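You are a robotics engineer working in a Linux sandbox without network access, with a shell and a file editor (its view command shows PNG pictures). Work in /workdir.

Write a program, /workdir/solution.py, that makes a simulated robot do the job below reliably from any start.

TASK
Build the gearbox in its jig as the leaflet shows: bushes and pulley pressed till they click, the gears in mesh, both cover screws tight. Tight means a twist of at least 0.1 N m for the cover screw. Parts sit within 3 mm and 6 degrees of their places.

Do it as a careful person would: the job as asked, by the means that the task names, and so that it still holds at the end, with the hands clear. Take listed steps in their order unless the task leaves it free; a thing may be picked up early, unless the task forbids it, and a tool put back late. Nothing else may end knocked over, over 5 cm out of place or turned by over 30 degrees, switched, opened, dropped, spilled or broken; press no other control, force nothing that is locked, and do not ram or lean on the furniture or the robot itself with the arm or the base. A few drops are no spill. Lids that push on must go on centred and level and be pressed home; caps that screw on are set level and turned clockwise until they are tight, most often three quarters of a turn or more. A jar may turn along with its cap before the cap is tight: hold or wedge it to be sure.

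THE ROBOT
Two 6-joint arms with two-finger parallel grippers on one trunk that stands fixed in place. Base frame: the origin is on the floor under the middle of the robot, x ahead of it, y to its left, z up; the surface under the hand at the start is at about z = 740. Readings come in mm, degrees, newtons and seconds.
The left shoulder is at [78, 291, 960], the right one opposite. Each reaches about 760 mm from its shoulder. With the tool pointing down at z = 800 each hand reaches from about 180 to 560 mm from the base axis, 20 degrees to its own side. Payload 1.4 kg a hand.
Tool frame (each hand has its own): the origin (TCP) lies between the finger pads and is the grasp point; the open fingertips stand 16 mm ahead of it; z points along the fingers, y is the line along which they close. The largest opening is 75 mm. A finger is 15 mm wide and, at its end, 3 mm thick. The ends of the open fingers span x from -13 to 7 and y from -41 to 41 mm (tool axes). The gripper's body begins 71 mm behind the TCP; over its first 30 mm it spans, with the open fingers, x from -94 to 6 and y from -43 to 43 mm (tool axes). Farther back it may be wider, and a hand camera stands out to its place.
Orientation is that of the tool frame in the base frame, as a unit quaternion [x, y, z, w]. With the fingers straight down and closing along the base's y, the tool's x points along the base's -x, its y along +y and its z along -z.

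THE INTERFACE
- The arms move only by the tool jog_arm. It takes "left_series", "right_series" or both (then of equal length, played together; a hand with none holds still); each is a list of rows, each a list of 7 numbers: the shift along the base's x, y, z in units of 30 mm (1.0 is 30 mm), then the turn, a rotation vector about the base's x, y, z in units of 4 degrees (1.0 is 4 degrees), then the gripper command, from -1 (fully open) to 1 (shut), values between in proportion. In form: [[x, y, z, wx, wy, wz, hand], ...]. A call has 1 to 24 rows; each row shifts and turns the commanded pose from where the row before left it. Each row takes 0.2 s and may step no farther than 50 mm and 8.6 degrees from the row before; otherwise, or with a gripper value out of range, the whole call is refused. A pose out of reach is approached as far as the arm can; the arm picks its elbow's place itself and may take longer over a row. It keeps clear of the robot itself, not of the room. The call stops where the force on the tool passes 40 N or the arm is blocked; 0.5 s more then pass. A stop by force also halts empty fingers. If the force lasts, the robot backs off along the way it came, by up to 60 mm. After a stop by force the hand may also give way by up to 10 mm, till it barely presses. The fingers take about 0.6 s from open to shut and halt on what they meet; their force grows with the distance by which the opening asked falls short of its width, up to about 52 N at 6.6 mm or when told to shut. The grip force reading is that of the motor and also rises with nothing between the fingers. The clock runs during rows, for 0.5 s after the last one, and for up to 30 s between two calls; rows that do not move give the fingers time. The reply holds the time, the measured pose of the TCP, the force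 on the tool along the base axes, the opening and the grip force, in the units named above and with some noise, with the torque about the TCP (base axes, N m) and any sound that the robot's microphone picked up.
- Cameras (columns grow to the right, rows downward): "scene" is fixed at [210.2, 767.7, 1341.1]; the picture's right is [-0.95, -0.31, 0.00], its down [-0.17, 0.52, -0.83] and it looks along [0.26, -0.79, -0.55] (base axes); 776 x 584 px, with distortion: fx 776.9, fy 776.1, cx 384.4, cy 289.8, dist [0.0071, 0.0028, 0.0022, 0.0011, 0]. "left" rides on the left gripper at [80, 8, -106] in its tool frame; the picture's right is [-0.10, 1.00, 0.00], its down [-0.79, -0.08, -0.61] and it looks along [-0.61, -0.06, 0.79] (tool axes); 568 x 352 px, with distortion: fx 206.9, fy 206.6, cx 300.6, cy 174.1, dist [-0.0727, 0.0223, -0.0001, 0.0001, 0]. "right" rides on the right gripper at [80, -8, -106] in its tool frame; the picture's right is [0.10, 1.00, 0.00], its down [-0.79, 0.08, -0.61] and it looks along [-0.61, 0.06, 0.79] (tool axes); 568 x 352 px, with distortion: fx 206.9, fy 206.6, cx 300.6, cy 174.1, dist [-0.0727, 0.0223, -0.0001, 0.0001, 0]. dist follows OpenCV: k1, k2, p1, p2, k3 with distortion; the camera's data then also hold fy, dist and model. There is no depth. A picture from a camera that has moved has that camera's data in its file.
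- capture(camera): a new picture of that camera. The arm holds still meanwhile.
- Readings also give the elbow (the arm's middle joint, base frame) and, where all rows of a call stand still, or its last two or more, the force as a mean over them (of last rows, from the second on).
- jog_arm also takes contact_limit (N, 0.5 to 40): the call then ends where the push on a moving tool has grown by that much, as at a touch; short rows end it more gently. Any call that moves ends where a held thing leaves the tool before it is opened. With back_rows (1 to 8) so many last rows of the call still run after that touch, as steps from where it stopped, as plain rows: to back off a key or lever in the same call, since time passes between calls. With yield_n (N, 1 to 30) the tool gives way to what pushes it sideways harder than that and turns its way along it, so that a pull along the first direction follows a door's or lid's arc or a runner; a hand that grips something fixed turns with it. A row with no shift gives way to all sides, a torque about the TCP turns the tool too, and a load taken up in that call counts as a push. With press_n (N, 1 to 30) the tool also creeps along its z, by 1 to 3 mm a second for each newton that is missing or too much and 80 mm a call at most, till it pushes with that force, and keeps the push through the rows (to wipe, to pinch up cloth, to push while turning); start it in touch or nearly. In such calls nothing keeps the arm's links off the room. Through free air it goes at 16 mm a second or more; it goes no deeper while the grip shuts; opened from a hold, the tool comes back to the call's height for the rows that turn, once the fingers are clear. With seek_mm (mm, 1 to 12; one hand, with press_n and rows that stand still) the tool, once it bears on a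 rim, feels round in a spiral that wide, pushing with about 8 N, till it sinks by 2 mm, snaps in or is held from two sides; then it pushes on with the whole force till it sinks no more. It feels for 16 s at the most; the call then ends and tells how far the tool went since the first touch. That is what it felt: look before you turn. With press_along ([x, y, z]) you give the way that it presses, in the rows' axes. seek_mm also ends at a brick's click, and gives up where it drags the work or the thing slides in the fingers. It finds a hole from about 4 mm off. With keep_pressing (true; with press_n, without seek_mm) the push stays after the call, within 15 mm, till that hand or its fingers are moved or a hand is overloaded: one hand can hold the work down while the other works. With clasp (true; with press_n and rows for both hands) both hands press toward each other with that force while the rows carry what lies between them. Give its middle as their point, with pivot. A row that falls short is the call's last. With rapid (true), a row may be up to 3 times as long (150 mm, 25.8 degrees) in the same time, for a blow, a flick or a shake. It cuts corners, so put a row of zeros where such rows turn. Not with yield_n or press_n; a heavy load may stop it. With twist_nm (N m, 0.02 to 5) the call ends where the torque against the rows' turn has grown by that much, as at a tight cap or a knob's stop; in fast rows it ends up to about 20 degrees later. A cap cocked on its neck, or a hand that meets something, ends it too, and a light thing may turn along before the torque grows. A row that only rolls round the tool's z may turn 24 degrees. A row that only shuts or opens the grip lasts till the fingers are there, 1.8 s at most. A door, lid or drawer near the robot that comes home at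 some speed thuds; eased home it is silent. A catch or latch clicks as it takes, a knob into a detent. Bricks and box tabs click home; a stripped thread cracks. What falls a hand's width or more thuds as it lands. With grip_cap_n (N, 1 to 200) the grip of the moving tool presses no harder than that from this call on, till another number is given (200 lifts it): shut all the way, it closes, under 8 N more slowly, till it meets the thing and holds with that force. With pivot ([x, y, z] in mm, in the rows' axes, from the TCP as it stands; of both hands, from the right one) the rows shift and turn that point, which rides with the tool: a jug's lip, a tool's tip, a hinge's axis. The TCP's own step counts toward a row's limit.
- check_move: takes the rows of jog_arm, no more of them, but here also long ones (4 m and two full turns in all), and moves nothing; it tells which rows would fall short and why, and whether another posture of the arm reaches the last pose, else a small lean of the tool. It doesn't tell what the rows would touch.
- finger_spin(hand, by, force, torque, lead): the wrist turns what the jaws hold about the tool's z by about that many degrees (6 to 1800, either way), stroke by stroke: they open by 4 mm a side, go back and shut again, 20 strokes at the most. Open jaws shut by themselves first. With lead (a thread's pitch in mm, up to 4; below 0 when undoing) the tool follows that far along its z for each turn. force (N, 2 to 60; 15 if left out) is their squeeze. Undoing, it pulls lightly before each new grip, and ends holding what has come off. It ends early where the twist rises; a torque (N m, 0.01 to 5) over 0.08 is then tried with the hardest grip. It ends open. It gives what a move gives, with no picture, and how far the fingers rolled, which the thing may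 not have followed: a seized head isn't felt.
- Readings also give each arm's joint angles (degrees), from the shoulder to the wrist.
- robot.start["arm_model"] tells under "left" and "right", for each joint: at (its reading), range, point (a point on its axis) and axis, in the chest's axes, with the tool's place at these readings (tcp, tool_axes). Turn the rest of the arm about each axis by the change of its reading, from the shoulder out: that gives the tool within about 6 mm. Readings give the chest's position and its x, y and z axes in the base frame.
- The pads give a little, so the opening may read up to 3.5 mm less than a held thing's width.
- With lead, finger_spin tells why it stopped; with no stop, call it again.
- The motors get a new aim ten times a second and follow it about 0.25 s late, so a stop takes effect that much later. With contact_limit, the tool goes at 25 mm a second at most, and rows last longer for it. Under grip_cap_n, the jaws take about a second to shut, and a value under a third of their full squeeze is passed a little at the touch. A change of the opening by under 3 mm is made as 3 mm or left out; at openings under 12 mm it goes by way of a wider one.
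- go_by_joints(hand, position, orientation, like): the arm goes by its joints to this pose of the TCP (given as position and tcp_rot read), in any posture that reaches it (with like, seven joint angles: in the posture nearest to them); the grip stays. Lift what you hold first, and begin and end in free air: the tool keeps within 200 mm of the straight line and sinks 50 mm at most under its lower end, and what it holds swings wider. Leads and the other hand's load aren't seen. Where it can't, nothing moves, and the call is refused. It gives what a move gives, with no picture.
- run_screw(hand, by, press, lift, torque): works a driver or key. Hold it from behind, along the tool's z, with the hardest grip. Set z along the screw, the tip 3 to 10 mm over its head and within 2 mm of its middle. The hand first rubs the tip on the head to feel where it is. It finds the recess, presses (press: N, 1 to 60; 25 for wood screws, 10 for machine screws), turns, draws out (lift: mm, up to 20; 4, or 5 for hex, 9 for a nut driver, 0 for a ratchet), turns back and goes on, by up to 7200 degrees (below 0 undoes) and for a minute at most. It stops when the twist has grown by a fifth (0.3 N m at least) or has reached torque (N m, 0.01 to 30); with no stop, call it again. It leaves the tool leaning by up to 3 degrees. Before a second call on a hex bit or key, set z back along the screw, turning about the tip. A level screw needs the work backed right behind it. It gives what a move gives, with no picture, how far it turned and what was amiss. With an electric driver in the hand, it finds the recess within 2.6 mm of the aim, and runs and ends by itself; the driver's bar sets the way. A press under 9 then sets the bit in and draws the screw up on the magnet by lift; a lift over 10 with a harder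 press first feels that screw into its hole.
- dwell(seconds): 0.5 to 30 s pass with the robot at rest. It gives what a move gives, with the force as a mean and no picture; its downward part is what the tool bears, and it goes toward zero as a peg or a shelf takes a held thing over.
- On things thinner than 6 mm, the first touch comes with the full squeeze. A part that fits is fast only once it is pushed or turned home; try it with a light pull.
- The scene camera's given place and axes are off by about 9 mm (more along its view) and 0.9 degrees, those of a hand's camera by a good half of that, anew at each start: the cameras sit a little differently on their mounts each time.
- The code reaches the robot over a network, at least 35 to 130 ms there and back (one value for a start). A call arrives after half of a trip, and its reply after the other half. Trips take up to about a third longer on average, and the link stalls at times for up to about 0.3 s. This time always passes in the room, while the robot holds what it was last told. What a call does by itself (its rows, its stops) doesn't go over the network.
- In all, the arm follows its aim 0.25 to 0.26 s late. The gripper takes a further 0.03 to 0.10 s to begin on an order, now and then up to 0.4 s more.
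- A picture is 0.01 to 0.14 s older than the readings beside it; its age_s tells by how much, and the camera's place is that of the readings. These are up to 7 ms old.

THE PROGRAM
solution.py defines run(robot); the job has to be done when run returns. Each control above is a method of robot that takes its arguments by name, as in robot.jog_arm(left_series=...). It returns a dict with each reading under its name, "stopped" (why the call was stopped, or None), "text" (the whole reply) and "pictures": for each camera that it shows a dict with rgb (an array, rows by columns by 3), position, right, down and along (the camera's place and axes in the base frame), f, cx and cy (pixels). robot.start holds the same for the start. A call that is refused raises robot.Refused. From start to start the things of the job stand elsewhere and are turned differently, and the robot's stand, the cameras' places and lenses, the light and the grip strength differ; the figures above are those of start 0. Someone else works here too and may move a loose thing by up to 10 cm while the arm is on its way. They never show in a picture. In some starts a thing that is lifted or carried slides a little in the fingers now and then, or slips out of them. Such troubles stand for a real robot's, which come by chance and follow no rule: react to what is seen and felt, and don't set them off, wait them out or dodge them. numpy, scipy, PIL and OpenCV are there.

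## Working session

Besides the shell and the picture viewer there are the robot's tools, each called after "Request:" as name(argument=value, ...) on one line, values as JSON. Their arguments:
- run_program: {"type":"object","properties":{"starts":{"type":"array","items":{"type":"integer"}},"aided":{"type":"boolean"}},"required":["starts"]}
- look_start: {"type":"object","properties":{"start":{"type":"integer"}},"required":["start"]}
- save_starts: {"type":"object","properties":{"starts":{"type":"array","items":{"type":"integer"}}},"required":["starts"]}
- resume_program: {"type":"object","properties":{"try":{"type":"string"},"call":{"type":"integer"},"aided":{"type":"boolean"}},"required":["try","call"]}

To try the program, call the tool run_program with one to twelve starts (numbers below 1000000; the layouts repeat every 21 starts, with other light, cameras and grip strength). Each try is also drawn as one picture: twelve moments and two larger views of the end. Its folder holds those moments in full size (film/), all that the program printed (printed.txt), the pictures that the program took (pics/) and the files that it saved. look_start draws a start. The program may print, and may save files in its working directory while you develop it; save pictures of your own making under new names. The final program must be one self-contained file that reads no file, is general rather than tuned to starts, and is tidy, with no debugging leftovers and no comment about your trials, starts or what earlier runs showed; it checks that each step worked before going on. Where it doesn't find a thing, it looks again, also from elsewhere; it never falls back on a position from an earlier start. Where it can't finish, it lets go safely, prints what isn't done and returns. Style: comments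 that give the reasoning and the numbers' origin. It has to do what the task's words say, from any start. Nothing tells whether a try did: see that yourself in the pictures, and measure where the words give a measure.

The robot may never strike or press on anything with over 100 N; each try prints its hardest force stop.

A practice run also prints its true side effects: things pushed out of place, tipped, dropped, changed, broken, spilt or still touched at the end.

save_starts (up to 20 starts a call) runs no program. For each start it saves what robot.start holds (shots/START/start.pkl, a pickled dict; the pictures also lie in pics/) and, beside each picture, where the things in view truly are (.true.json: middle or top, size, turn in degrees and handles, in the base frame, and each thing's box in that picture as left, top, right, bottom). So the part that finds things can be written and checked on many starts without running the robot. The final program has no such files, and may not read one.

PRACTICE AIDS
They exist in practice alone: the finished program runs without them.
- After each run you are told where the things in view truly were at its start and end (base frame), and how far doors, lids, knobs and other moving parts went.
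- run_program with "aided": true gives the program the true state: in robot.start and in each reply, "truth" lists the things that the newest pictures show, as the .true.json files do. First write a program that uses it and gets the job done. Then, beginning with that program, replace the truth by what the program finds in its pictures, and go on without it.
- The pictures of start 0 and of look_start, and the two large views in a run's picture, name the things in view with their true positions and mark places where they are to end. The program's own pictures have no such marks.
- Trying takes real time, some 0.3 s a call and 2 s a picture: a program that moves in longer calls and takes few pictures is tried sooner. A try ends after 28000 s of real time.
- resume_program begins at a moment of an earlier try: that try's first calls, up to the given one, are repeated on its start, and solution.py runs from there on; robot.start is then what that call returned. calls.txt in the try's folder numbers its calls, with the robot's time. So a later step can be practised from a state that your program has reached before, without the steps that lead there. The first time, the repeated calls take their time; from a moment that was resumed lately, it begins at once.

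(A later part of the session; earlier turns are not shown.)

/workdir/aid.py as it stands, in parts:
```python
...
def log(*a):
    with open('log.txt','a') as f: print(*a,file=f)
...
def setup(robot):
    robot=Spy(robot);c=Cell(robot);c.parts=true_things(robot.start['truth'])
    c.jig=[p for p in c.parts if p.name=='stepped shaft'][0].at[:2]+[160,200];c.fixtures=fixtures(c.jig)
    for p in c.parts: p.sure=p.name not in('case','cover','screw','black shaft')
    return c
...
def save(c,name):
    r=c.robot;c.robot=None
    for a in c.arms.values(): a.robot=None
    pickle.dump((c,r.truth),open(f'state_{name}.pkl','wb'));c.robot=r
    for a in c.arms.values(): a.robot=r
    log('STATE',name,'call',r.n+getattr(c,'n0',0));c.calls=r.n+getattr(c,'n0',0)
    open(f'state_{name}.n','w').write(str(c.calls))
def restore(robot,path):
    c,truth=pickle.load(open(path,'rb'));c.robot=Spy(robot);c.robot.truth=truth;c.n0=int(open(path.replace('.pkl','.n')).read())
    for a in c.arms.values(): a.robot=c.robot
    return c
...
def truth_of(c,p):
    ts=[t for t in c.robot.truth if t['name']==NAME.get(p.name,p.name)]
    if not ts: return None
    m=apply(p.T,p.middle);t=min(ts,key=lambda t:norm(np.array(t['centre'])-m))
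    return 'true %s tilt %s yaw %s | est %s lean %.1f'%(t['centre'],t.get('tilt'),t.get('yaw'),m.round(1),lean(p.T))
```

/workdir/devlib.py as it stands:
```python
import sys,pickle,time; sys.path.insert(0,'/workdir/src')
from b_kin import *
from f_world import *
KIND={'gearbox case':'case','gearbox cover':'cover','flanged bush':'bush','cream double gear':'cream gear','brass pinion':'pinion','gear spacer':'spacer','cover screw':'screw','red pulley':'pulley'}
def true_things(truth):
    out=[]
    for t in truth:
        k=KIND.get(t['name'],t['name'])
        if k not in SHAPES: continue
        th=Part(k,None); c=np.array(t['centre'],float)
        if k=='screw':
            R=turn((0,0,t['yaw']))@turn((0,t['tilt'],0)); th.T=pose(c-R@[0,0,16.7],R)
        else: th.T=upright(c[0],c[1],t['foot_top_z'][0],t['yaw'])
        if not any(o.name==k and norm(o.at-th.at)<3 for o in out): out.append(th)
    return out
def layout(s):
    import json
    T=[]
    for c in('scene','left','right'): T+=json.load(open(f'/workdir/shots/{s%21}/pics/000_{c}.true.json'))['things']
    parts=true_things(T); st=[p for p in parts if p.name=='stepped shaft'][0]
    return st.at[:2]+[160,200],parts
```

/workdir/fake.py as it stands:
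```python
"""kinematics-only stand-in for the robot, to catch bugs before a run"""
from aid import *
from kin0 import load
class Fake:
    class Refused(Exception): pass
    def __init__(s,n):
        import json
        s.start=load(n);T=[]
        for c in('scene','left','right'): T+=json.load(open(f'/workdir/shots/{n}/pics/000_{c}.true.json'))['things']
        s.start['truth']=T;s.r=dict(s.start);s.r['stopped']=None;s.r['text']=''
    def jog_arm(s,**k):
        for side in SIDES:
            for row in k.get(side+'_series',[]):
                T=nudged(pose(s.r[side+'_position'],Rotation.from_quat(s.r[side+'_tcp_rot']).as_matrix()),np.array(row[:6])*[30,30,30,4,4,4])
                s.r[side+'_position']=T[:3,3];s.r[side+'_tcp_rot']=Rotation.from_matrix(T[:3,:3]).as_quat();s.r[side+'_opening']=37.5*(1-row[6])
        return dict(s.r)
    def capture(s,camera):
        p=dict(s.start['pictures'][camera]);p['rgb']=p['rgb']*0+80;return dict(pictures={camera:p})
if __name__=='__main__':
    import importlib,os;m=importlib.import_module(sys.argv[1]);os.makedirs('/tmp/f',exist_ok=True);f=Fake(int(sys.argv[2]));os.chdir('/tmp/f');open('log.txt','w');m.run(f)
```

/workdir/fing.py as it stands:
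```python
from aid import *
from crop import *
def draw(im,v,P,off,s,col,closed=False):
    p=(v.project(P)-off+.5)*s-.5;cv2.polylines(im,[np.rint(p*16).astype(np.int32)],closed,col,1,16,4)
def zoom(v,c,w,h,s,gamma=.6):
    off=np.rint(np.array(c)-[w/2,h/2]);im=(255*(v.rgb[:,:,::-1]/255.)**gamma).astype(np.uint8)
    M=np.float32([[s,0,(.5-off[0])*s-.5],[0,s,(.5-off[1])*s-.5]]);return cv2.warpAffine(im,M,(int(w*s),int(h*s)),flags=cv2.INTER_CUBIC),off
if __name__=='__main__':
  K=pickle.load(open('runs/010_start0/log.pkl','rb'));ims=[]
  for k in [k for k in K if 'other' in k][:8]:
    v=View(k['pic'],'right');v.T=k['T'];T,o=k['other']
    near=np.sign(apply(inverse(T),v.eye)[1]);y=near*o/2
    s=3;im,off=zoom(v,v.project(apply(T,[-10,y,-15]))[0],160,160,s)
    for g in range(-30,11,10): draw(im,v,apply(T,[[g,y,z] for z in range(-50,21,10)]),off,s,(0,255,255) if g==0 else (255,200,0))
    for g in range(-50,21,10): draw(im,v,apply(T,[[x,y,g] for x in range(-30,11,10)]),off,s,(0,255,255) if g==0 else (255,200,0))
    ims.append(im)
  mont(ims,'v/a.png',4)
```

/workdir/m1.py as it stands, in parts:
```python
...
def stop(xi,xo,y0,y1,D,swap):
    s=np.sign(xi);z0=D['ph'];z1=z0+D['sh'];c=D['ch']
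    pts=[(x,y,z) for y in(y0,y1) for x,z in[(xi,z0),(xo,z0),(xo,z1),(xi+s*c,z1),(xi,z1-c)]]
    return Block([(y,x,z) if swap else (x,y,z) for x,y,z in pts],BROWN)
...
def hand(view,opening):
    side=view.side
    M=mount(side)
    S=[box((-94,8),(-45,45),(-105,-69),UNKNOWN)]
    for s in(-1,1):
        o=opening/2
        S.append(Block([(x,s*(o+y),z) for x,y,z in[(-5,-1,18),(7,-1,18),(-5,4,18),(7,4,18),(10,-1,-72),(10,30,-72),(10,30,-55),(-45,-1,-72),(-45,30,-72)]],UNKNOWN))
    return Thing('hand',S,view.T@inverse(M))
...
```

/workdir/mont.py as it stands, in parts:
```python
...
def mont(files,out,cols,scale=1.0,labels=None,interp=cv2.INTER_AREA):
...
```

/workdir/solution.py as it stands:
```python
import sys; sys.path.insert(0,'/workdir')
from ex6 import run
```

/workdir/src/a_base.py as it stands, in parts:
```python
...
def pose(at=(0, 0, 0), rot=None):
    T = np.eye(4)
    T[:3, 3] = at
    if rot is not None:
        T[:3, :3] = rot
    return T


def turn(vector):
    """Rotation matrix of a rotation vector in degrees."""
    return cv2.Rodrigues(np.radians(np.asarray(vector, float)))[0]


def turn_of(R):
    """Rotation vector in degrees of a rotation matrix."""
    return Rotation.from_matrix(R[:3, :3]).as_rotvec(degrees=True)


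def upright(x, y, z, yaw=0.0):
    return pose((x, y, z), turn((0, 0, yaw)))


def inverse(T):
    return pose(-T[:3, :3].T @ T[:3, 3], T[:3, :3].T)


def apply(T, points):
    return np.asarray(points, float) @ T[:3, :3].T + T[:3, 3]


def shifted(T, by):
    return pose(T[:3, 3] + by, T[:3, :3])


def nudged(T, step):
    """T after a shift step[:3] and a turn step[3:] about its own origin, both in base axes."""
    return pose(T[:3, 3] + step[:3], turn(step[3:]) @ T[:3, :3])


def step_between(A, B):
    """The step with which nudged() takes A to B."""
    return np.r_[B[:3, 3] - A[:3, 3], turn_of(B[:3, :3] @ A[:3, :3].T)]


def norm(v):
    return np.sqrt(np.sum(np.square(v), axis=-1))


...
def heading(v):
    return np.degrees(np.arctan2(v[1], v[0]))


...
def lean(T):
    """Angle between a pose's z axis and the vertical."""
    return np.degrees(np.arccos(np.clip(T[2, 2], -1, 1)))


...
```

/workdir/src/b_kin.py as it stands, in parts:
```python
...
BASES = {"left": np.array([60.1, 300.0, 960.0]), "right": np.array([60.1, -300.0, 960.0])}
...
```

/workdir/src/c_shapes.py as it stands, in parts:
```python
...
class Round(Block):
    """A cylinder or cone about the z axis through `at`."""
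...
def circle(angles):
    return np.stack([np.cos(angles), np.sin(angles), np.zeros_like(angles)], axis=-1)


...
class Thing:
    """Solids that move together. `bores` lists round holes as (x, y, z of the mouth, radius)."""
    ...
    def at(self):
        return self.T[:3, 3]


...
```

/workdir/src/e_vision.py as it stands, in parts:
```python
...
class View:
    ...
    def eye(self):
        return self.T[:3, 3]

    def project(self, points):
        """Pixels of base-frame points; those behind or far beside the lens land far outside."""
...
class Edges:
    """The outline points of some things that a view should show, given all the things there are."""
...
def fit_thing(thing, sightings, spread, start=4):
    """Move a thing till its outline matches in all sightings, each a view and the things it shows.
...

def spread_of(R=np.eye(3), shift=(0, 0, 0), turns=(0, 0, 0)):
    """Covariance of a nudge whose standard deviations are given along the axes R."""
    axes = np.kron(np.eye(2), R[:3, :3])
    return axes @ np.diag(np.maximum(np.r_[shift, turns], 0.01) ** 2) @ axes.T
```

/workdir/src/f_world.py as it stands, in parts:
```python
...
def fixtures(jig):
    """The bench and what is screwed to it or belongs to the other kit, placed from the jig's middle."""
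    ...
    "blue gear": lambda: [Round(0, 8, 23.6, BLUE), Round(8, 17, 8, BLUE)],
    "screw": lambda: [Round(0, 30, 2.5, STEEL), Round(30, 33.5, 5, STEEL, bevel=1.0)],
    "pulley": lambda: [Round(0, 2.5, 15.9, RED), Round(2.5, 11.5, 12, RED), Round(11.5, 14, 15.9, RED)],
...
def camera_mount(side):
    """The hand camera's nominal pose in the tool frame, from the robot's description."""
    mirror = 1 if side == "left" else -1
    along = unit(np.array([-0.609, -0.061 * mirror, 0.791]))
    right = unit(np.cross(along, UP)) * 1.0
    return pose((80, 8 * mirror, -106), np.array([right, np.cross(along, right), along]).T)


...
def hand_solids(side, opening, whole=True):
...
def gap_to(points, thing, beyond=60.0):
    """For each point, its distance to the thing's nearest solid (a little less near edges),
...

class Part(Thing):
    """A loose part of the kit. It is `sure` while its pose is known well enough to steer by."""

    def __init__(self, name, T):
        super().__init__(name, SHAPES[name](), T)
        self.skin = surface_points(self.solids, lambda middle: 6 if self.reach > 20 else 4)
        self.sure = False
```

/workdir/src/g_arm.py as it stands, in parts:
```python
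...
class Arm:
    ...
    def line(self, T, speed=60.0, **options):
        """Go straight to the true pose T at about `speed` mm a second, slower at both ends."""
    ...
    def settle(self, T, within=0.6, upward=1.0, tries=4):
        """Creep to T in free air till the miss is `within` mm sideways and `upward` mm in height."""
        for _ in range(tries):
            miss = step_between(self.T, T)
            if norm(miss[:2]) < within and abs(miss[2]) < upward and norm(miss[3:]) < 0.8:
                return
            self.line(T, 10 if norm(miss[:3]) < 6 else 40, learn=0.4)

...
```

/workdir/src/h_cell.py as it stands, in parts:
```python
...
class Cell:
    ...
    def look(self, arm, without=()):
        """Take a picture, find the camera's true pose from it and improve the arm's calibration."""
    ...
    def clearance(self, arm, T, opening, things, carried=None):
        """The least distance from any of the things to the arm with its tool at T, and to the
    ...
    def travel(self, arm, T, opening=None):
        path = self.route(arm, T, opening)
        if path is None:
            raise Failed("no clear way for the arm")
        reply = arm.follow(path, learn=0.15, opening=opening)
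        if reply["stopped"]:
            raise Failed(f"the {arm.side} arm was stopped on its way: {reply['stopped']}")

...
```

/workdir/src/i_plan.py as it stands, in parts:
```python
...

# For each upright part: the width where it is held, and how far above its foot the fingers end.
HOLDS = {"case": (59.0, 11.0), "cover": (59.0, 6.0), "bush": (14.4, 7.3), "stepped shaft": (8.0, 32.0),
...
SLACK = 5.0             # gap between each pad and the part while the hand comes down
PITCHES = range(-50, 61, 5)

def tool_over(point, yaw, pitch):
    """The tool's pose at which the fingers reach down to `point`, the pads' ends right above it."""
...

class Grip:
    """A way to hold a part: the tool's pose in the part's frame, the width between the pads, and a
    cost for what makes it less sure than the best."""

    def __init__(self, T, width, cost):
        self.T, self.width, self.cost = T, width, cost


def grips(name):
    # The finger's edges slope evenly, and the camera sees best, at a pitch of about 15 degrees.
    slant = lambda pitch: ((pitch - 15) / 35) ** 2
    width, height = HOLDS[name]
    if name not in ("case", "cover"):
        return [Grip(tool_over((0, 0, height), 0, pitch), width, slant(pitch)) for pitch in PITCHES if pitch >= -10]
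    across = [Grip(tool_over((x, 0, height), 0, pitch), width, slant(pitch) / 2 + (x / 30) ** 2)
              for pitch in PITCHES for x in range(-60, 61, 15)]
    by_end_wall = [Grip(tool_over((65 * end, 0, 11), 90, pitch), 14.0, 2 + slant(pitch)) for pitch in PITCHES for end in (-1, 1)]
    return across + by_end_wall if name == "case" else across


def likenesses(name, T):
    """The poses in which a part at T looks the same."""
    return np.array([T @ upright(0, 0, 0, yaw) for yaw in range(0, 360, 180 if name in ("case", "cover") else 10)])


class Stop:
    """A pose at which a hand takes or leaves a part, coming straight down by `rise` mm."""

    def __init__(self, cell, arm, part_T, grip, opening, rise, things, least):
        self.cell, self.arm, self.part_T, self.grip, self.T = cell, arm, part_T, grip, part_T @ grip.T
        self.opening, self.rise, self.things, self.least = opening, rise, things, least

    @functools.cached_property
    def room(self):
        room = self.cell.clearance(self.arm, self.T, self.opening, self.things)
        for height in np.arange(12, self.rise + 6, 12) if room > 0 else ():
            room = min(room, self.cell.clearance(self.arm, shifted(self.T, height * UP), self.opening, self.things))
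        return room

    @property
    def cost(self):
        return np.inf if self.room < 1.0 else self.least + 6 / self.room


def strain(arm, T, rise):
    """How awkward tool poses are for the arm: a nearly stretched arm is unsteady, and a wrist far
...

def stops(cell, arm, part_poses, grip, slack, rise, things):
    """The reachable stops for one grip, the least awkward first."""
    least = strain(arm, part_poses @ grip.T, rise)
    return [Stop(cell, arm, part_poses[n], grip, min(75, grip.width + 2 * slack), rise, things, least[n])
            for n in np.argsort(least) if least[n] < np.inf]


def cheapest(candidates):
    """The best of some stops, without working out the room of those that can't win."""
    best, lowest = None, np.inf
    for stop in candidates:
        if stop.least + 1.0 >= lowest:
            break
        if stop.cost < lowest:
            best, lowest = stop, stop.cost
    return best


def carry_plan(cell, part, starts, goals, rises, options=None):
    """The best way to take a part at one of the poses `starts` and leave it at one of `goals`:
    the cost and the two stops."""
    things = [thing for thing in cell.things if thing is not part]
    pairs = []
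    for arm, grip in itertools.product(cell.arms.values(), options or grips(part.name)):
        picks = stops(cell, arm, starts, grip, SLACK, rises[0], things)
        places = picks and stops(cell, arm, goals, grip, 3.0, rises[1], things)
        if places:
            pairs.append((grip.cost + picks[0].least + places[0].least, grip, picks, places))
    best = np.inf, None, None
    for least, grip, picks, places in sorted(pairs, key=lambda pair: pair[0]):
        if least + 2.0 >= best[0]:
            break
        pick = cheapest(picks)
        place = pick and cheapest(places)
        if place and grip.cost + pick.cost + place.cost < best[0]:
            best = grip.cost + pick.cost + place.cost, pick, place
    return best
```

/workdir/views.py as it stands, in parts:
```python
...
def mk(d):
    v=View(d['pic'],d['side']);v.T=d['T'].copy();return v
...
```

```bash
cd /workdir && python3 - <<'E'
import re
s=open('src/i_plan.py').read()
s=s.replace('''        room = self.cell.clearance(self.arm, self.T, self.opening, self.things)
        for height in np.arange(12, self.rise + 6, 12) if room > 0 else ():
''','''        # The fingertips come close to whatever the part stands on, so the lowest pose counts less.
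        room = self.cell.clearance(self.arm, self.T, self.opening, self.things)
        room = room + 8 if room > 0 else -1
        for height in (5, *np.arange(15, self.rise + 6, 12)) if room > 0 else ():
''')
open('src/i_plan.py','w').write(s)
E
cat > pl2.py <<'E'
from fake import *
from i_plan import *
def desc(st):
    T=st.T;yaw=heading(np.cross(T[:3,1],UP));p=np.degrees(np.arctan2(T[:3,2]@circle(np.radians(yaw)),-T[2,2]))
    return '%s y%d p%d at%s room%.1f least%.1f'%(st.arm.side[0],yaw,round(p),T[:3,3].round(),st.room,st.least)
if __name__=='__main__':
  for s in (2,7,14,20,9):
    c=setup(Fake(s));p=[p for p in c.parts if p.name=='cover'][0];c.parts=[p,Part('case',upright(*c.jig,750,90))];G=upright(*c.jig,776,90)
    cost,a,b=carry_plan(c,p,likenesses('cover',p.T),likenesses('cover',G),(20,30))
    print(s,c.jig,p.at,heading(p.T[:,0]).round(),cost,desc(a),desc(b))
E
python3 pl2.py
```

```text
2 [590. -10.] [538. 194. 740.] -98.0 7.19833107483059 l y-98 p60 at[539. 203. 759.] room11.2 least3.1 l y-90 p60 at[590.  -1. 795.] room11.2 least2.2
7 [590. -60.] [539. 155. 740.] -76.0 7.0217587023542904 l y-76 p60 at[530. 193. 759.] room11.2 least1.3 l y-90 p60 at[590. -21. 795.] room11.2 least2.8
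14 [ 540. -110.] [518.  92. 740.] -79.0 4.1748152127217795 l y-79 p60 at[516. 101. 759.] room11.2 least1.1 l y-90 p60 at[ 540. -101.  795.] room11.2 least1.2
20 [590. -10.] [607. 197. 740.] 120.0 5.486194859901953 l y-60 p60 at[602. 205. 759.] room6.0 least0.9 l y-90 p60 at[590.  -1. 795.] room11.2 least2.2
9 [540. -10.] [560. 214. 740.] -19.0 2.6860943940108353 l y-19 p45 at[554. 216. 761.] room11.5 least0.2 l y-90 p45 at[540.  -3. 797.] room11.5 least1.1
```

```bash
cd /workdir && python3 - <<'E'
s=open('src/f_world.py').read()
s=s.replace('''"screw": lambda: [Round(0, 30, 2.5, STEEL), Round(30, 33.5, 5, STEEL, bevel=1.0)],''','''"screw": lambda: [Round(0, 30, 2.4, STEEL), Round(30, 33.3, 4.8, STEEL, bevel=0.8)],''')
s=s.replace('''class Part(Thing):''','''def lying(x, y, yaw):
    """A screw's pose on the bench, its tip at x, y. It rests on tip and head, so it rises by 5 degrees."""
    return pose((x, y, TABLE + 2.2), turn((0, 0, yaw)) @ turn((0, 85, 0)))


class Part(Thing):''')
open('src/f_world.py','w').write(s)
s=open('src/i_plan.py').read()
a=s.index('class Grip:');b=s.index('class Stop:')
s=s[:a]+'''class Grip:
    """A way to hold a part: the tool's pose in the part's frame, the width between the pads, the gap
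    beside each pad as the hand comes down, and a cost for what makes it less sure than the best."""

    def __init__(self, T, width, cost, slack=5.0):
        self.T, self.width, self.cost, self.slack = T, width, cost, slack


@functools.cache
def grips(name, makeshift=False):
    """The ways to hold a part. Makeshift ones only serve to fetch it out of a tight or far place."""
    # The finger's edges slope evenly, and the camera sees best, at a pitch of about 15 degrees.
    slant = lambda pitch: ((pitch - 15) / 35) ** 2
    if name in ("case", "cover"):
        across = [Grip(tool_over((x, 0, height), 0, pitch), 59.0, slant(pitch) / 2 + (x / 30) ** 2 + extra)
                  for pitch in PITCHES for x in range(-60, 61, 15)
                  for height, extra in ((HOLDS[name][1], 0), (14, 1))[:2 if pitch > 45 else 1]]
        by_end_wall = [Grip(tool_over((65 * end, 0, 11), 90, pitch), 14.0, 2 + slant(pitch)) for pitch in PITCHES for end in (-1, 1)]
        return across + by_end_wall if name == "case" else across
    variants = [(0, 0, 5)] + makeshift * [(0, 0, 2.5), (-4, 0, 2.5), (4, 0, 2.5), (0, 1, 2.5), (-4, 1, 2.5), (4, 1, 2.5)]
    width, height, highest = HOLDS[name]
    found = []
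    for pitch, (aside, high, slack) in itertools.product(PITCHES, variants):
        cost = slant(pitch) + abs(aside) / 2 + 2 * high + (5 - slack) / 2
        if name == "screw":
            found += [Grip(inverse(lying(0, 0, 0)) @ tool_over((31.5 + aside / 2, 0, TABLE + (height, highest)[high]), yaw, pitch),
                           width, cost / 2, slack) for yaw in (0, 180)]
        elif pitch >= -25:
            found.append(Grip(tool_over((aside, 0, (height, highest)[high]), 0, pitch), width, cost, slack))
    return found


def likenesses(name, T):
    """The poses in which a part at T looks the same and can be held in the same way."""
    step = 180 if name in ("case", "cover") else 360 if lean(T) > 45 else 10
    return np.array([T @ upright(0, 0, 0, yaw) for yaw in range(0, 360, step)])


'''+s[b:]
a=s.index('# For each upright');b=s.index('PITCHES =')
s=s[:a]+'''# For each part: the width where it is held, and how far above its foot the fingers end, as a rule and at most.
HOLDS = {"case": (59.0, 11.0, 14), "cover": (59.0, 6.0, 14), "bush": (14.4, 7.3, 10), "stepped shaft": (8.0, 32.0, 38),
         "short shaft": (8.0, 30.0, 36), "black shaft": (8.0, 34.0, 50), "cream gear": (20.5, 12.0, 19),
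         "pinion": (13.5, 12.0, 20), "spacer": (13.4, 2.0, 5), "blue gear": (16.5, 9.5, 12.5), "pulley": (31.8, 1.5, 9),
         "screw": (9.6, 1.2, 2.5)}
'''+s[b:]
a=s.index('def carry_plan')
s=s[:a]+'''class Planner:
    """Works out how to bring one part to its place: in one go, or by way of a rest on the bench,
    where it is taken again with another grip or by the other hand."""

    def __init__(self, cell, part):
        self.cell, self.part, self.known = cell, part, {}
        self.things = [thing for thing in cell.things if thing is not part]

    def stops(self, arm, grip, T, slack, rise):
        """The reachable stops for a grip on the part at T, the least awkward first."""
        key = arm.side, id(grip), T.tobytes(), slack, rise
        if key not in self.known:
            poses = likenesses(self.part.name, T)
            least = strain(arm, poses @ grip.T, rise)
            self.known[key] = [Stop(self.cell, arm, poses[n], grip, min(75, grip.width + 2 * slack), rise, self.things, least[n])
                               for n in np.argsort(least) if least[n] < np.inf]
        return self.known[key]

    def leg(self, start, goal, rises, makeshift=False, limit=np.inf):
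        """The best way to take the part at `start` and leave it at `goal`: its cost and the two stops."""
        pairs = []
        for arm, grip in itertools.product(self.cell.arms.values(), grips(self.part.name, makeshift)):
            picks = self.stops(arm, grip, start, grip.slack, rises[0])
            places = picks and self.stops(arm, grip, goal, 3.0, rises[1])
            if places:
                pairs.append((grip.cost + picks[0].least + places[0].least, grip, picks, places))
        best = limit, None, None
        for least, grip, picks, places in sorted(pairs, key=lambda pair: pair[0]):
            if least + 1.5 >= best[0]:
                break
            place = cheapest(places)
            pick = place and cheapest(picks)
            if pick and grip.cost + pick.cost + place.cost < best[0]:
                best = grip.cost + pick.cost + place.cost, pick, place
        return best

    def rests(self):
        """Free places on the bench for the part, those with most room and nearest to an arm first."""
        name, jig = self.part.name, self.cell.fixtures["jig"].at
        spots = jig + np.array(list(itertools.product(range(-205, 60, 15), range(-165, 290, 15), [0])))
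        others = [thing for thing in self.things if thing.name != "bench"]
        room = np.min([gap_to(spots + 5 * UP, thing, 90) for thing in others], axis=0)
        out = np.min([norm((spots - base)[:, :2]) for base in BASES.values()], axis=0)
        rank, chosen = np.maximum(np.abs(out - 390), 40) / 4 - np.minimum(room, 70), []
        for n in np.argsort(rank):
            if room[n] > min(self.part.reach, 30) + 12 and all(norm(spots[n] - other) > 50 for other in chosen):
                chosen.append(spots[n])
        for spot in chosen[:14]:
            for yaw in range(0, 360, 30) if name == "screw" else range(0, 180, 15) if name in ("case", "cover") else [0]:
                T = lying(*(spot - 20 * circle(np.radians(yaw)))[:2], yaw) if name == "screw" else upright(*spot, yaw)
                skin = apply(T, self.part.skin)
                if (skin[:, :2] > jig[:2] - [225, 900]).all() and skin[:, 1].max() < jig[1] + 300 \\
                        and min(gap_to(skin, thing).min() for thing in others) > 10:
                    yield T

    def first_leg(self, goal, rise, out_of=20):
        """The two stops of the first carry toward `goal`, and whether that ends at the goal."""
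        lowest, pick, place = self.leg(self.part.T, goal, (out_of, rise))
        best = pick, place, True
        detour = 6.0
        for rest in self.rests() if lowest > detour + 4 else ():
            onward = self.leg(rest, goal, (20, rise), limit=lowest - detour - 2)
            if onward[1]:
                cost, pick, place = self.leg(self.part.T, rest, (out_of, 15), True, lowest - detour - onward[0])
                if pick:
                    lowest, best = cost + detour + onward[0], (pick, place, False)
        return best
'''
a=s.index('def stops(cell');b=s.index('def cheapest')
s=s[:a]+s[b:]
s=s.replace("stop.least + 1.0 >= lowest","stop.least + 0.8 >= lowest")
open('src/i_plan.py','w').write(s)
s=open('devlib.py').read()
s=s.replace("""R=turn((0,0,t['yaw']))@turn((0,t['tilt'],0)); th.T=pose(c-R@[0,0,16.7],R)""","""th.T=lying(*(c-16.7*circle(np.radians(t['yaw']+180)))[:2],t['yaw']+180)""")
open('devlib.py','w').write(s)
E
cat > pl1.py <<'E'
from fake import *
from i_plan import *
from pl2 import desc
SEQ=[('case',0,10,20,20),('bush',31.5,12,20,25),('bush',0,12,20,25),('bush',-31.5,12,20,25),('stepped shaft',31.5,12,25,30),('short shaft',0,12,25,30),('black shaft',-31.5,12,25,30),
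('cream gear',0,26,20,40),('pinion',31.5,26,20,52),('spacer',-31.5,34,20,50),('blue gear',-31.5,35,20,50),('cover',0,36,20,30),('screw',65,46,20,20),('screw',-65,46,20,20),('pulley',31.5,60,20,20)]
def pit(T):
    yaw=heading(np.cross(T[:3,1],UP));return round(np.degrees(np.arctan2(T[:3,2]@circle(np.radians(yaw)),-T[2,2])))
for s in map(int,sys.argv[1:]):
    c=setup(Fake(s));done=[];out=[];t=time.process_time()
    for name,y,z,r0,r1 in SEQ:
        ps=[p for p in c.parts if p.name==name and p not in done]
        if not ps: out.append(name+' MISSING');continue
        p=ps[0];G=upright(c.jig[0],c.jig[1]+y,740+z,90);o=name[:3];t1=time.process_time()
        for k in range(3):
            a,b,fin=Planner(c,p).first_leg(G,r1,r0)
            o+=' NONE@%d,%d'%tuple(p.at[:2]) if a is None else ' %s%d:%.0f'%(a.arm.side[0].upper(),pit(a.T),a.cost+b.cost+a.grip.cost)
            if fin: break
            p.T=b.part_T
        t1=time.process_time()-t1
        out.append(o+('(%ds)'%t1 if t1>8 else ''))
        p.T=G;done.append(p)
    print(s,c.jig,'|'.join(out),'%.0fs'%(time.process_time()-t),flush=True)
E
export OMP_NUM_THREADS=1 OPENBLAS_NUM_THREADS=1; (timeout 550 python3 pl1.py 1 2 7 9 10 0 3 4 5 6 8 > /tmp/a.txt 2>&1 & timeout 550 python3 pl1.py 11 15 16 20 12 13 14 17 18 19 > /tmp/b.txt 2>&1; wait); cat /tmp/a.txt /tmp/b.txt
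```

```text
1 [590. -10.] cas L35:4|bus R40:3|bus R35:2|bus R35:2|ste R40:2|sho R40:2|bla R35:2|cre R40:3|pin R50:4|spa R35:3|blu R40:3|cov R50:13|scr R-15:3|scr NONE@515,5(22s)|pul L40:3 30s
2 [590. -10.] cas L35:4|bus L40:3|bus NONE@709,-114|bus R40:2|ste R40:2|sho R40:2|bla R35:2|cre R40:2|pin L35:2|spa R35:3|blu R35:2|cov L60:7|scr R35:3 L-15:3|scr R-15:4|pul L45:3 13s
7 [590. -60.] cas R30:4|bus R40:3|bus R45:3|bus R30:2|ste R35:2|sho R35:2|bla R30:1|cre R35:2|pin NONE@711,-53|spa R35:3|blu R30:2|cov L60:7|scr R-15:4|scr L40:3 R-15:3|pul L50:4 12s
9 [540. -10.] cas R45:3|bus L30:2|bus R30:2|bus R40:4|ste L40:2|sho R30:2|bla R30:1|cre R30:2|pin L35:2|spa L40:3|blu R30:2|cov L45:3|scr NONE@535,-280(52s)|scr NONE@626,-103(47s)|pul R35:2 103s
10 [ 590. -110.] cas R30:4|bus R30:2|bus R30:2|bus L50:3 R30:2|ste R30:2|sho R30:2|bla R30:1|cre R30:2|pin R45:3|spa R30:3|blu R40:2|cov L50:2 R55:5|scr R30:5|scr R40:4|pul R35:3 7s
0 [540.  40.] cas R45:3|bus L25:2|bus L25:2|bus R35:2|ste L30:2|sho L35:2|bla R30:2|cre L30:2|pin L40:3|spa L30:3|blu R30:2|cov L35:3|scr L20:2 L-15:3|scr NONE@610,28(19s)|pul L25:2 29s
3 [540.  90.] cas L20:3|bus L35:2|bus L40:3|bus L35:2|ste L25:1|sho L30:2|bla L35:2|cre L25:2|pin L25:2|spa L45:3|blu L25:2|cov L30:2|scr L-15:3|scr NONE@534,-176(22s)|pul L25:2 26s
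4 [490.  90.] cas L10:2|bus L15:2|bus L20:2|bus L35:2|ste L25:1|sho L25:2|bla L30:1|cre L20:2|pin L25:2|spa L25:2|blu L20:2|cov L25:2|scr R-15:3|scr L20:3 L-15:3(8s)|pul L15:2 13s
5 [490. -10.] cas R30:2|bus L25:2|bus L25:2|bus R25:2|ste L35:2|sho R25:2|bla R20:1|cre R25:2|pin R25:2|spa R25:2|blu L35:2|cov L30:2|scr L45:3 R-15:3(9s)|scr R-15:3|pul R25:3 14s
6 [490.  40.] cas L15:2|bus L15:2|bus L20:2|bus L30:2|ste L30:1|sho L30:2|bla R25:1|cre L20:2|pin L25:2|spa R35:3|blu L35:2|cov L15:3|scr R35:4|scr R25:9|pul L25:2 4s
8 [490. -60.] cas R20:2|bus R20:2|bus R20:2|bus L35:2|ste R20:2|sho R20:2|bla R20:1|cre R20:2|pin R30:2|spa R20:2|blu R35:2|cov R35:3|scr R50:6 L-15:3(52s)|scr L50:6 R-20:3(64s)|pul L25:2 120s
11 [540. -10.] cas R40:2|bus L30:2|bus L45:3|bus R40:2|ste L40:2|sho R30:2|bla R30:1|cre R30:2|pin L35:2|spa L40:9|blu L50:3|cov L45:3|scr L50:9 R-15:3(15s)|scr NONE@519,-265(42s)|pul L35:3 63s
15 [540.  40.] cas L30:2|bus L30:2|bus L30:2|bus L30:2|ste L30:2|sho L35:2|bla R30:2|cre L30:2|pin L35:2|spa L30:3|blu R50:9 L30:2(21s)|cov L35:2|scr R35:7 L-15:3(24s)|scr NONE@593,-236(25s)|pul L35:3 75s
16 [590. -60.] cas R30:4|bus R50:10 R35:2|bus R0:3 R35:2|bus R30:2|ste R35:2|sho R35:2|bla R30:1|cre R35:2|pin R35:2|spa R45:4|blu R30:2|cov L60:7|scr R-15:3|scr NONE@668,8(20s)|pul L50:4 33s
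20 [590. -10.] cas R35:4|bus L35:2|bus R50:4|bus NONE@704,-142|ste R40:2|sho R40:2|bla R35:2|cre R40:3|pin L35:3|spa R35:3|blu R45:4|cov L60:5|scr L40:3 R-15:3|scr R40:4 L-15:3|pul R40:3 23s
12 [540.  40.] cas L30:3|bus L30:2|bus L35:2|bus L30:2|ste L30:2|sho L35:2|bla R30:2|cre R45:3|pin L30:2|spa L30:3|blu L30:2|cov L35:3|scr R25:2 L-15:3|scr R-15:3|pul L25:3 9s
13 [540. -60.] cas R35:2|bus R30:2|bus R25:2|bus R40:3|ste R30:2|sho R25:2|bla R25:1|cre R25:2|pin R35:2|spa R25:3|blu R25:2|cov L50:3|scr R35:6|scr R-15:3|pul L40:3 3s
14 [ 540. -110.] cas R25:2|bus R25:2|bus R5:7|bus R20:2|ste R25:1|sho R25:1|bla R20:1|cre R25:2|pin R25:2|spa R20:3|blu R35:2|cov L60:4|scr L-15:3|scr R25:7 L-15:3(23s)|pul L40:3 29s
17 [490. -60.] cas R25:2|bus L25:2|bus R0:4|bus R-5:6|ste R20:2|sho R20:2|bla R20:1|cre R20:2|pin R25:2|spa R20:2|blu R30:2|cov R35:3|scr R35:4 L-15:3(13s)|scr R5:3 L-15:3(8s)|pul L35:2 30s
18 [590. -60.] cas R30:4|bus R35:3|bus R35:2|bus R30:2|ste R35:2|sho R35:2|bla R30:1|cre R35:2|pin R35:2|spa R35:3|blu R35:3|cov L60:10|scr R45:3 L-15:3|scr R35:4|pul R40:3 8s
19 [490.  40.] cas L15:2|bus L35:2|bus L25:2|bus L25:2|ste L30:1|sho L30:2|bla R25:1|cre L20:2|pin L35:2|spa R40:5|blu L25:2|cov L25:2|scr R-15:3|scr R15:2 R-15:3|pul R35:3 13s
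```

```bash
cd /workdir
cat > src/j_hands.py <<'E'
from i_plan import *
# ---------------------------------------------------------------- taking, holding and putting down

class Hands(Cell):
    """Takes parts and brings them to where they are wanted."""

    def tell(self, *words):
        pass

    def locate(self, part, view, doubt=1.5):
        """Refine where a part lies, from a new view and those that showed it before."""
        part.sightings = part.sightings[-4:] + [(view, self.scene(view))]
        yaw = 0 if part.name not in ("case", "cover", "screw") else 2 * doubt
        return fit_thing(part, part.sightings, spread_of(shift=(doubt, doubt, 0), turns=(0, 0, yaw)), 4 if doubt < 2 else 12)

    def take(self, part, stop):
        arm = stop.arm
        spun = turn_of(inverse(part.T) @ stop.part_T)
        target = lambda height=0.0: shifted(part.T @ pose(rot=turn(spun)) @ stop.grip.T, height * UP)
        self.travel(arm, target(stop.rise), stop.opening)
        for height in (7, 0):
            view = self.look(arm, [part] if "shaft" not in part.name else [])
            if "shaft" not in part.name:
                before = part.T.copy()
                self.tell("locate", self.locate(part, view)[1], step_between(before, part.T))
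            arm.line(target(height), 40 if height else 12, learn=0.5)
        arm.settle(target(), 1.2, 0.8)
        self.tell("at grasp", step_between(arm.T, target()))
        arm.jog([], 0, rest=7)
        self.tell("opening", arm.opening, stop.grip.width)
        arm.held, arm.held_at = part, inverse(arm.T) @ part.T
        kept = part.T.copy()
        view = self.look(arm)
        arm.grasped = centred(inverse(arm.T) @ kept, part)
        arm.held_at, part.sightings, part.sure = arm.grasped, [], False
        arm.line(shifted(arm.T, stop.rise * UP), 40)
        self.check_hold(arm, self.look(arm))

    def check_hold(self, arm, view):
        """Refine how the held part sits in the fingers."""
        part = arm.held
        arm.held_at = arm.grasped
        scene = self.scene(view)
        spread = spread_of(part.T[:3, :3] @ turn((0, 0, heading(arm.grasped[1, :2]) - 90)), (0.8, 0.3, 0.5), (0.3, 1.0, 0.3))
        before = part.T.copy()
        covariance, share = fit_thing(part, [(view, scene)], spread)
        arm.held_at = inverse(arm.T) @ part.T
        self.tell("in hand", part.name, round(share, 2), step_between(before, part.T), np.sqrt(np.diag(covariance)))
        return share


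def centred(held_at, part):
    """A part's pose in the tool frame, once the pads have pushed it to the middle and square to them."""
    long_axis = held_at[:3, 0 if part.name in ("case", "cover") else 2]
    return held_at
E
grep -n "sure = False" src/f_world.py
```

```text
129:        self.sure = False
```

```bash
cd /workdir && python3 - <<'E'
s=open('src/e_vision.py').read()
a=s.index('def spread_of')
s=s[:a]+'''def spread_of(R=np.eye(3), shift=(0, 0, 0), turns=(0, 0, 0), lever=(0, 0, 0)):
    """Covariance of a nudge whose standard deviations are given along the axes R. The turns are
    about a point from which `lever` leads to the pose's origin."""
    axes = np.kron(np.eye(2), R[:3, :3])
    axes[:3, 3:] = np.radians(np.cross(R[:3, :3].T, lever)).T
    return axes @ np.diag(np.maximum(np.r_[shift, turns], 0.01) ** 2) @ axes.T
'''
open('src/e_vision.py','w').write(s)
s=open('src/f_world.py').read()
s=s.replace("        self.sure = False","        self.sure, self.sightings = False, []")
open('src/f_world.py','w').write(s)
E
cat > src/j_hands.py <<'E'
from i_plan import *
# ---------------------------------------------------------------- taking, holding and putting down

class Hands(Cell):
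    """Takes parts and brings them to where they are wanted."""

    def tell(self, *words):
        pass

    def locate(self, part, view, doubt=1.5):
        """Refine where a part lies, from a new view and those that showed it before."""
        part.sightings = part.sightings[-4:] + [(view, self.scene(view))]
        yaw = 2 * doubt if part.name in ("case", "cover", "screw") else 0
        spread = spread_of(shift=(doubt, doubt, 0), turns=(0, 0, yaw), lever=part.at - apply(part.T, part.middle))
        return fit_thing(part, part.sightings, spread, 4 if doubt < 2 else 12)

    def take(self, part, stop):
        arm, racked = stop.arm, "shaft" in part.name
        part.T = stop.part_T
        target = lambda height=0.0: shifted(part.T @ stop.grip.T, height * UP)
        self.travel(arm, target(stop.rise), stop.opening)
        for height in (7, 0):
            view = self.look(arm, [part])
            if not racked:
                before = part.T.copy()
                self.tell("locate", view.matched, view.surprise, self.locate(part, view)[1], step_between(before, part.T))
            arm.line(target(height), 40 if height else 12, learn=0.5)
        arm.settle(target(), 1.2, 0.8)
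        self.tell("at grasp", step_between(arm.T, target()))
        arm.jog([], 0, rest=7)
        stood, nominal = part.T, inverse(stop.grip.T)
        arm.held, arm.held_at, part.sightings, part.sure = part, nominal, [], False
        view = self.look(arm)
        # The pads centre the part and square it to them; in their plane it stays as it stood.
        arm.grasped = nudged(nominal, step_between(nominal, inverse(arm.T) @ stood) * [1, 0, 1, 0, 1, 0])
        self.tell("opening", arm.opening, stop.grip.width, view.matched, view.surprise, step_between(nominal, inverse(arm.T) @ stood))
        arm.line(shifted(arm.T, stop.rise * UP), 40)
        self.check_hold(arm, self.look(arm))

    def check_hold(self, arm, view):
        """Refine how the held part sits in the fingers."""
        part, arm.held_at = arm.held, arm.grasped
        scene = self.scene(view)
        spread = spread_of(arm.T, (0.6, 0.3, 0.6), (0.3, 0.7, 0.3), part.at - apply(arm.T, (0, 0, 10)))
        covariance, share = fit_thing(part, [(view, scene)], spread)
        arm.held_at = inverse(arm.T) @ part.T
        self.tell("in hand", part.name, round(share, 2), step_between(arm.grasped, arm.held_at), "cam", view.matched, view.surprise)
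        return share

    def hover(self, arm, goal, height, within=0.5):
        """Hold the part `height` above the pose `goal`, by sight."""
        target = lambda: shifted(goal @ inverse(arm.held_at), height * UP)
        arm.line(target(), 30, learn=0.5)
        self.check_hold(arm, self.look(arm))
        arm.settle(target(), within)
        self.tell("hover", step_between(arm.held.T, shifted(goal, height * UP)))

    def let_go(self, arm, slack=3.0):
        arm.held, width = None, arm.opening
        arm.jog([], width + 2 * slack + 2, rest=5)
E
cat >> aid.py <<'E'
from j_hands import *
def load(robot,path,fresh=False):
    c=restore(robot,path);c.__class__=Hands;Hands.tell=staticmethod(log)
    if fresh:
        c.parts=true_things(pickle.load(open('/workdir/shots/0/truth.pkl','rb')))
        for p in c.parts: p.sure=p.name not in('case','cover','screw','black shaft')
    return c
def part(c,name,n=0): return [p for p in c.parts if p.name==name][n]
def shot(c,arm,name=''):
    v=c.look(arm);K=pickle.load(open('log.pkl','rb')) if os.path.exists('log.pkl') else []
    K.append(dict(name=name,pic=c.robot.last['pictures'][arm.side],side=arm.side,T=v.T,opening=arm.opening,parts=[(p.name,p.T.copy()) for p in c.parts]));pickle.dump(K,open('log.pkl','wb'));return v
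import os
E
python3 - <<'E'
import json,pickle
T=[]
for c in('scene','left','right'): T+=json.load(open(f'/workdir/shots/0/pics/000_{c}.true.json'))['things']
pickle.dump(T,open('/workdir/shots/0/truth.pkl','wb'))
E
cat > ex7.py <<'E'
from aid import *
from pl2 import desc
def run(robot):
    c=load(robot,'/workdir/runs/011_start0/state_cal.pkl',True)
    p=part(c,'case');G=upright(*c.jig,750,90)
    a,b,fin=Planner(c,p).first_leg(G,20);log(desc(a),desc(b),fin);arm=a.arm
    c.take(p,a);shot(c,arm,'lifted');log(truth_of(c,p))
    c.travel(arm,shifted(b.part_T@inverse(arm.held_at),20*UP));c.check_hold(arm,c.look(arm))
    c.hover(arm,b.part_T,9);shot(c,arm,'hover');log(truth_of(c,p),arm.force)
    arm.line(shifted(b.part_T@inverse(arm.held_at),-2*UP),10,rest=2);log(step_between(p.T,b.part_T),arm.force);shot(c,arm,'down');log(truth_of(c,p))
    c.let_go(arm,8);arm.line(shifted(arm.T,35*UP),30);p.T=b.part_T;v=shot(c,arm,'free');log(c.locate(p,v)[1],truth_of(c,p),step_between(b.part_T,p.T));p.sure=True;p.sightings=[]
    save(c,'case')
    case=p;p=part(c,'bush',1);G=upright(*apply(case.T,(0,0,0))[:2],752)
    a,b,fin=Planner(c,p).first_leg(G,25);log(desc(a),desc(b),fin);arm=a.arm
    c.take(p,a);shot(c,arm,'lifted');log(truth_of(c,p))
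    c.travel(arm,shifted(b.part_T@inverse(arm.held_at),25*UP));c.check_hold(arm,c.look(arm))
    c.hover(arm,b.part_T,8);shot(c,arm,'hover');log(truth_of(c,p),arm.force)
    c.goal=b.part_T;c.arm=arm.side
    save(c,'bush')
    arm.line(shifted(b.part_T@inverse(arm.held_at),0*UP),8,rest=2);log(step_between(p.T,b.part_T),arm.force,arm.reply['text'][-200:]);shot(c,arm,'down');log(truth_of(c,p))
    arm.line(shifted(b.part_T@inverse(arm.held_at),-6*UP),8,rest=2);log(step_between(p.T,b.part_T),arm.force,arm.reply['text'][-200:]);shot(c,arm,'down');log(truth_of(c,p))
E
sed -i 's/from ex[0-9]* import/from ex7 import/' solution.py; python3 -c "import ex7"
```

```text
(no output)
```

Request:
resume_program(try="011_start0", call=25, aided=true)

```text
start 0: the program ran to its end; ended at 111 s after 47 calls; force stops 0; side effects: gearbox bush b is still touched; picture: runs/014_start0/film.png
truly, at the start (base frame, mm): gearbox case middle [391.0, 157.0, 753.0], turned -94.0 degrees; stepped shaft middle [380.0, -160.0, 774.0], turned -90.0 degrees; short shaft middle [415.0, -160.0, 767.0], turned -90.0 degrees; black shaft middle [450.0, -160.0, 777.0], turned -90.0 degrees; brass pinion middle [394.0, -211.0, 753.0], turned 7.0 degrees; cream double gear middle [415.0, 25.0, 753.0], turned 174.0 degrees; gear spacer middle [403.0, -34.0, 744.0], turned 98.0 degrees; blue gear middle [612.0, -216.0, 748.0], turned -130.0 degrees; gearbox cover middle [556.0, 287.0, 751.0], turned 40.0 degrees; flanged bush middle [338.0, -68.0, 747.0], turned -143.0 degrees; flanged bush middle [347.0, 279.0, 747.0], turned 52.0 degrees; flanged bush middle [534.0, -105.0, 747.0], turned -109.0 degrees; cover screw middle [457.0, 132.0, 744.0], turned 156.0 degrees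; cover screw middle [626.0, 36.0, 744.0], turned -154.0 degrees; red pulley middle [584.0, 177.0, 747.0], turned 82.0 degrees; long socket screw middle [384.0, -272.0, 806.0], turned -90.0 degrees
truly, at the end (base frame, mm): gearbox case middle [540.0, 43.0, 767.0], turned -90.0 degrees; stepped shaft middle [380.0, -160.0, 774.0], turned -90.0 degrees; short shaft middle [415.0, -160.0, 767.0], turned -90.0 degrees; black shaft middle [450.0, -160.0, 777.0], turned -90.0 degrees; brass pinion middle [394.0, -211.0, 753.0], turned 7.0 degrees; cream double gear middle [415.0, 25.0, 753.0], turned 174.0 degrees; gear spacer middle [403.0, -34.0, 744.0], turned 98.0 degrees; blue gear middle [612.0, -216.0, 748.0], turned -130.0 degrees; gearbox cover middle [556.0, 287.0, 751.0], turned 40.0 degrees; flanged bush middle [338.0, -68.0, 747.0], turned -143.0 degrees; flanged bush middle [540.0, 43.0, 765.0], turned 31.0 degrees; flanged bush middle [534.0, -105.0, 747.0], turned -109.0 degrees; cover screw middle [457.0, 133.0, 744.0], turned 89.0 degrees; cover screw middle [626.0, 36.0, 744.0], turned -154.0 degrees; red pulley middle [584.0, 177.0, 747.0], turned 82.0 degrees; red cross screwdriver middle [599.0, -110.0, 797.0], turned -90.0 degrees
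```

```bash
cd /workdir; cat runs/014*/log.txt
```

```text
l y-94 p25 at[391. 160. 767.] room16.2 least0.7 l y-90 p25 at[540.  43. 777.] room16.2 least1.0 True
locate 379 [-0.81  0.34  0.19 -0.06  0.07  0.1 ] 0.5135135135135135 [ 0.35 -0.56 -0.    0.   -0.    0.44]
locate 330 [-0.58 -0.5   0.53 -0.06  0.   -0.08] 0.5162200282087447 [-0.09  0.09 -0.    0.   -0.    0.05]
at grasp [-0.36 -0.08 -0.14 -0.02 -0.1  -0.1 ]
opening 58.6 59.0 313 [-0.34  0.14  0.32 -0.09  0.    0.05] [ 0.16  0.24  0.31 -0.03  0.06  0.17]
in hand case 0.76 [-0.08  0.09  1.37  0.15  0.04  0.1 ] cam 329 [-0.09  0.39 -0.46  0.07  0.06  0.09]
true [385.0, 160.0, 767.0] tilt 1 yaw -94.0 | est [384.7 158.8 765.9] lean 1.5
in hand case 0.68 [-0.23  0.26  1.1   0.14 -0.66 -0.08] cam 301 [-0.08  1.15 -0.15  0.08 -0.05 -0.01]
in hand case 0.71 [-0.29  0.23  1.05  0.11 -0.63 -0.01] cam 299 [-0.78  0.88 -0.06  0.07  0.03  0.07]
hover [ 0.86 -2.32  1.6  -0.43 -0.16 -0.17]
true [539.0, 43.0, 772.0] tilt 1 yaw -90.0 | est [539.   42.1 770.5] lean 0.5 [-2.2  1.6 -2.3]
[ 0.25 -2.48 -5.27 -0.36  0.01 -0.44] [-1.57  0.66  3.64]
true [539.0, 43.0, 771.0] tilt 1 yaw -90.0 | est [539.5  42.6 769.7] lean 0.3
0.698019801980198 true [539.0, 43.0, 768.0] tilt 4 yaw -90.0 | est [540.3  44.5 763. ] lean 0.0 [ 0.28  4.54 -0.    0.    0.   -0.69]
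STATE case call 49
l y-7 p25 at[344. 279. 764.] room12.5 least0.5 l y-30 p25 at[537.  46. 776.] room6.5 least0.3 True
locate 341 [-0.07  0.11 -0.39  0.06  0.11  0.12] 0.9117647058823529 [ 0.2   0.37 -0.    0.   -0.   -0.  ]
locate 334 [-0.17  0.1  -0.07 -0.02 -0.    0.04] 0.9136690647482014 [-0.08  0.07 -0.    0.   -0.    0.  ]
at grasp [-0.52  0.89 -0.3   0.31 -0.08  0.04]
opening 13.6 14.4 340 [-0.02  0.03 -0.08 -0.    0.04  0.08] [ 0.24  0.8  -0.17 -0.29 -0.06  0.17]
in hand bush 0.95 [-0.19 -0.    0.19 -0.02 -0.07  0.01] cam 359 [ 0.24  0.2  -0.09  0.02  0.01  0.13]
true [349.0, 278.0, 767.0] tilt 0 yaw 52.0 | est [348.5 278.2 767.3] lean 0.3
in hand bush 0.85 [-0.08  0.03  0.23  0.01 -0.   -0.  ] cam 600 [ 0.64 -0.29  0.32 -0.03 -0.14 -0.07]
in hand bush 0.9 [ 0.12  0.04 -0.02 -0.01  0.    0.01] cam 600 [ 0.06 -0.77 -0.42  0.02 -0.03 -0.03]
hover [ 0.07  0.37 -0.76  0.02  0.2   0.12]
true [540.0, 43.0, 768.0] tilt 1 yaw 30.0 | est [539.9  43.5 767.8] lean 0.2 [ 3.2 -2.7  1.5]
STATE bush call 68
[ 0.43  0.5  -6.87  0.2  -0.05  0.22] [-2.45  0.92  3.68] elbow: [84.0, -305.0, 1223.9]
left joints allow a turn about the tool's z of: [110.0, -120.0]
chest position: [-0.0, -0.0, 960.0]
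chest axes: [[1.0, 0.0, 0.0001], [0.0, 1.0, 0.0], [-0.0001, 0.0, 1.0]]
true [540.0, 43.0, 767.0] tilt 0 yaw 30.0 | est [540.1  43.5 767.1] lean 0.3
[ 0.28  0.85 -4.76  0.16  0.09  0.02] [-3.32  1.97  6.54] elbow: [83.8, -303.9, 1224.1]
left joints allow a turn about the tool's z of: [110.0, -120.0]
chest position: [-0.0, -0.0, 960.0]
chest axes: [[1.0, 0.0, 0.0002], [0.0, 1.0, 0.0], [-0.0002, 0.0, 1.0]]
true [540.0, 43.0, 765.0] tilt 0 yaw 31.0 | est [540.2  43.3 764.9] lean 0.3
```

```bash
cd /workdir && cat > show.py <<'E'
"""show.py RUN i,j,k [zoom w] : shots with the model's outline"""
from views import *
import glob
def overlay(d,jig,w=200,s=3.2,centre=None,lines=True,gamma=.65):
    v=mk(d);parts=[Part(n,T) for n,T in d['parts']];fx=list(fixtures(jig).values())
    tool=v.T@inverse(d.get('mount',camera_mount(d['side'])))
    c=v.project(apply(tool,(0,0,14)) if centre is None else centre)[0]
    im,off=zoom(v,c,w,w*.7,s,gamma)
    if lines:
        e=Edges(v,parts+fx[1:4],parts+fx+[Thing('h',hand_solids(d['side'],d['opening'],False),tool)],2.5)
        for p in (e.pixels-off+.5)*s-.5: cv2.circle(im,tuple(np.rint(p*16).astype(int)),14,(0,255,255),-1,16,4)
    cv2.putText(im,d.get('name',''),(5,18),0,.6,(255,255,255),2)
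    return im
if __name__=='__main__':
    f=glob.glob(f'runs/{sys.argv[1]}*/log.pkl')[0];K=pickle.load(open(f,'rb'));jig=layout(int(f.split('start')[1].split('/')[0]))[0]
    w=float(sys.argv[3]) if len(sys.argv)>3 else 200;idx=range(len(K)) if sys.argv[2]=='all' else eval('['+sys.argv[2]+']')
    cols=int(sys.argv[5]) if len(sys.argv)>5 else 2
    mont([overlay(K[i],jig,w,1300/cols/w,lines=len(sys.argv)<5 or sys.argv[4]=='1') for i in idx],'v/a.png',cols)
E
sed -i "s/opening=arm.opening,parts=/opening=arm.opening,mount=arm.calibration.mount,parts=/" aid.py; python3 show.py 014 0,1,3,5 280
```

```text
(no output)
```

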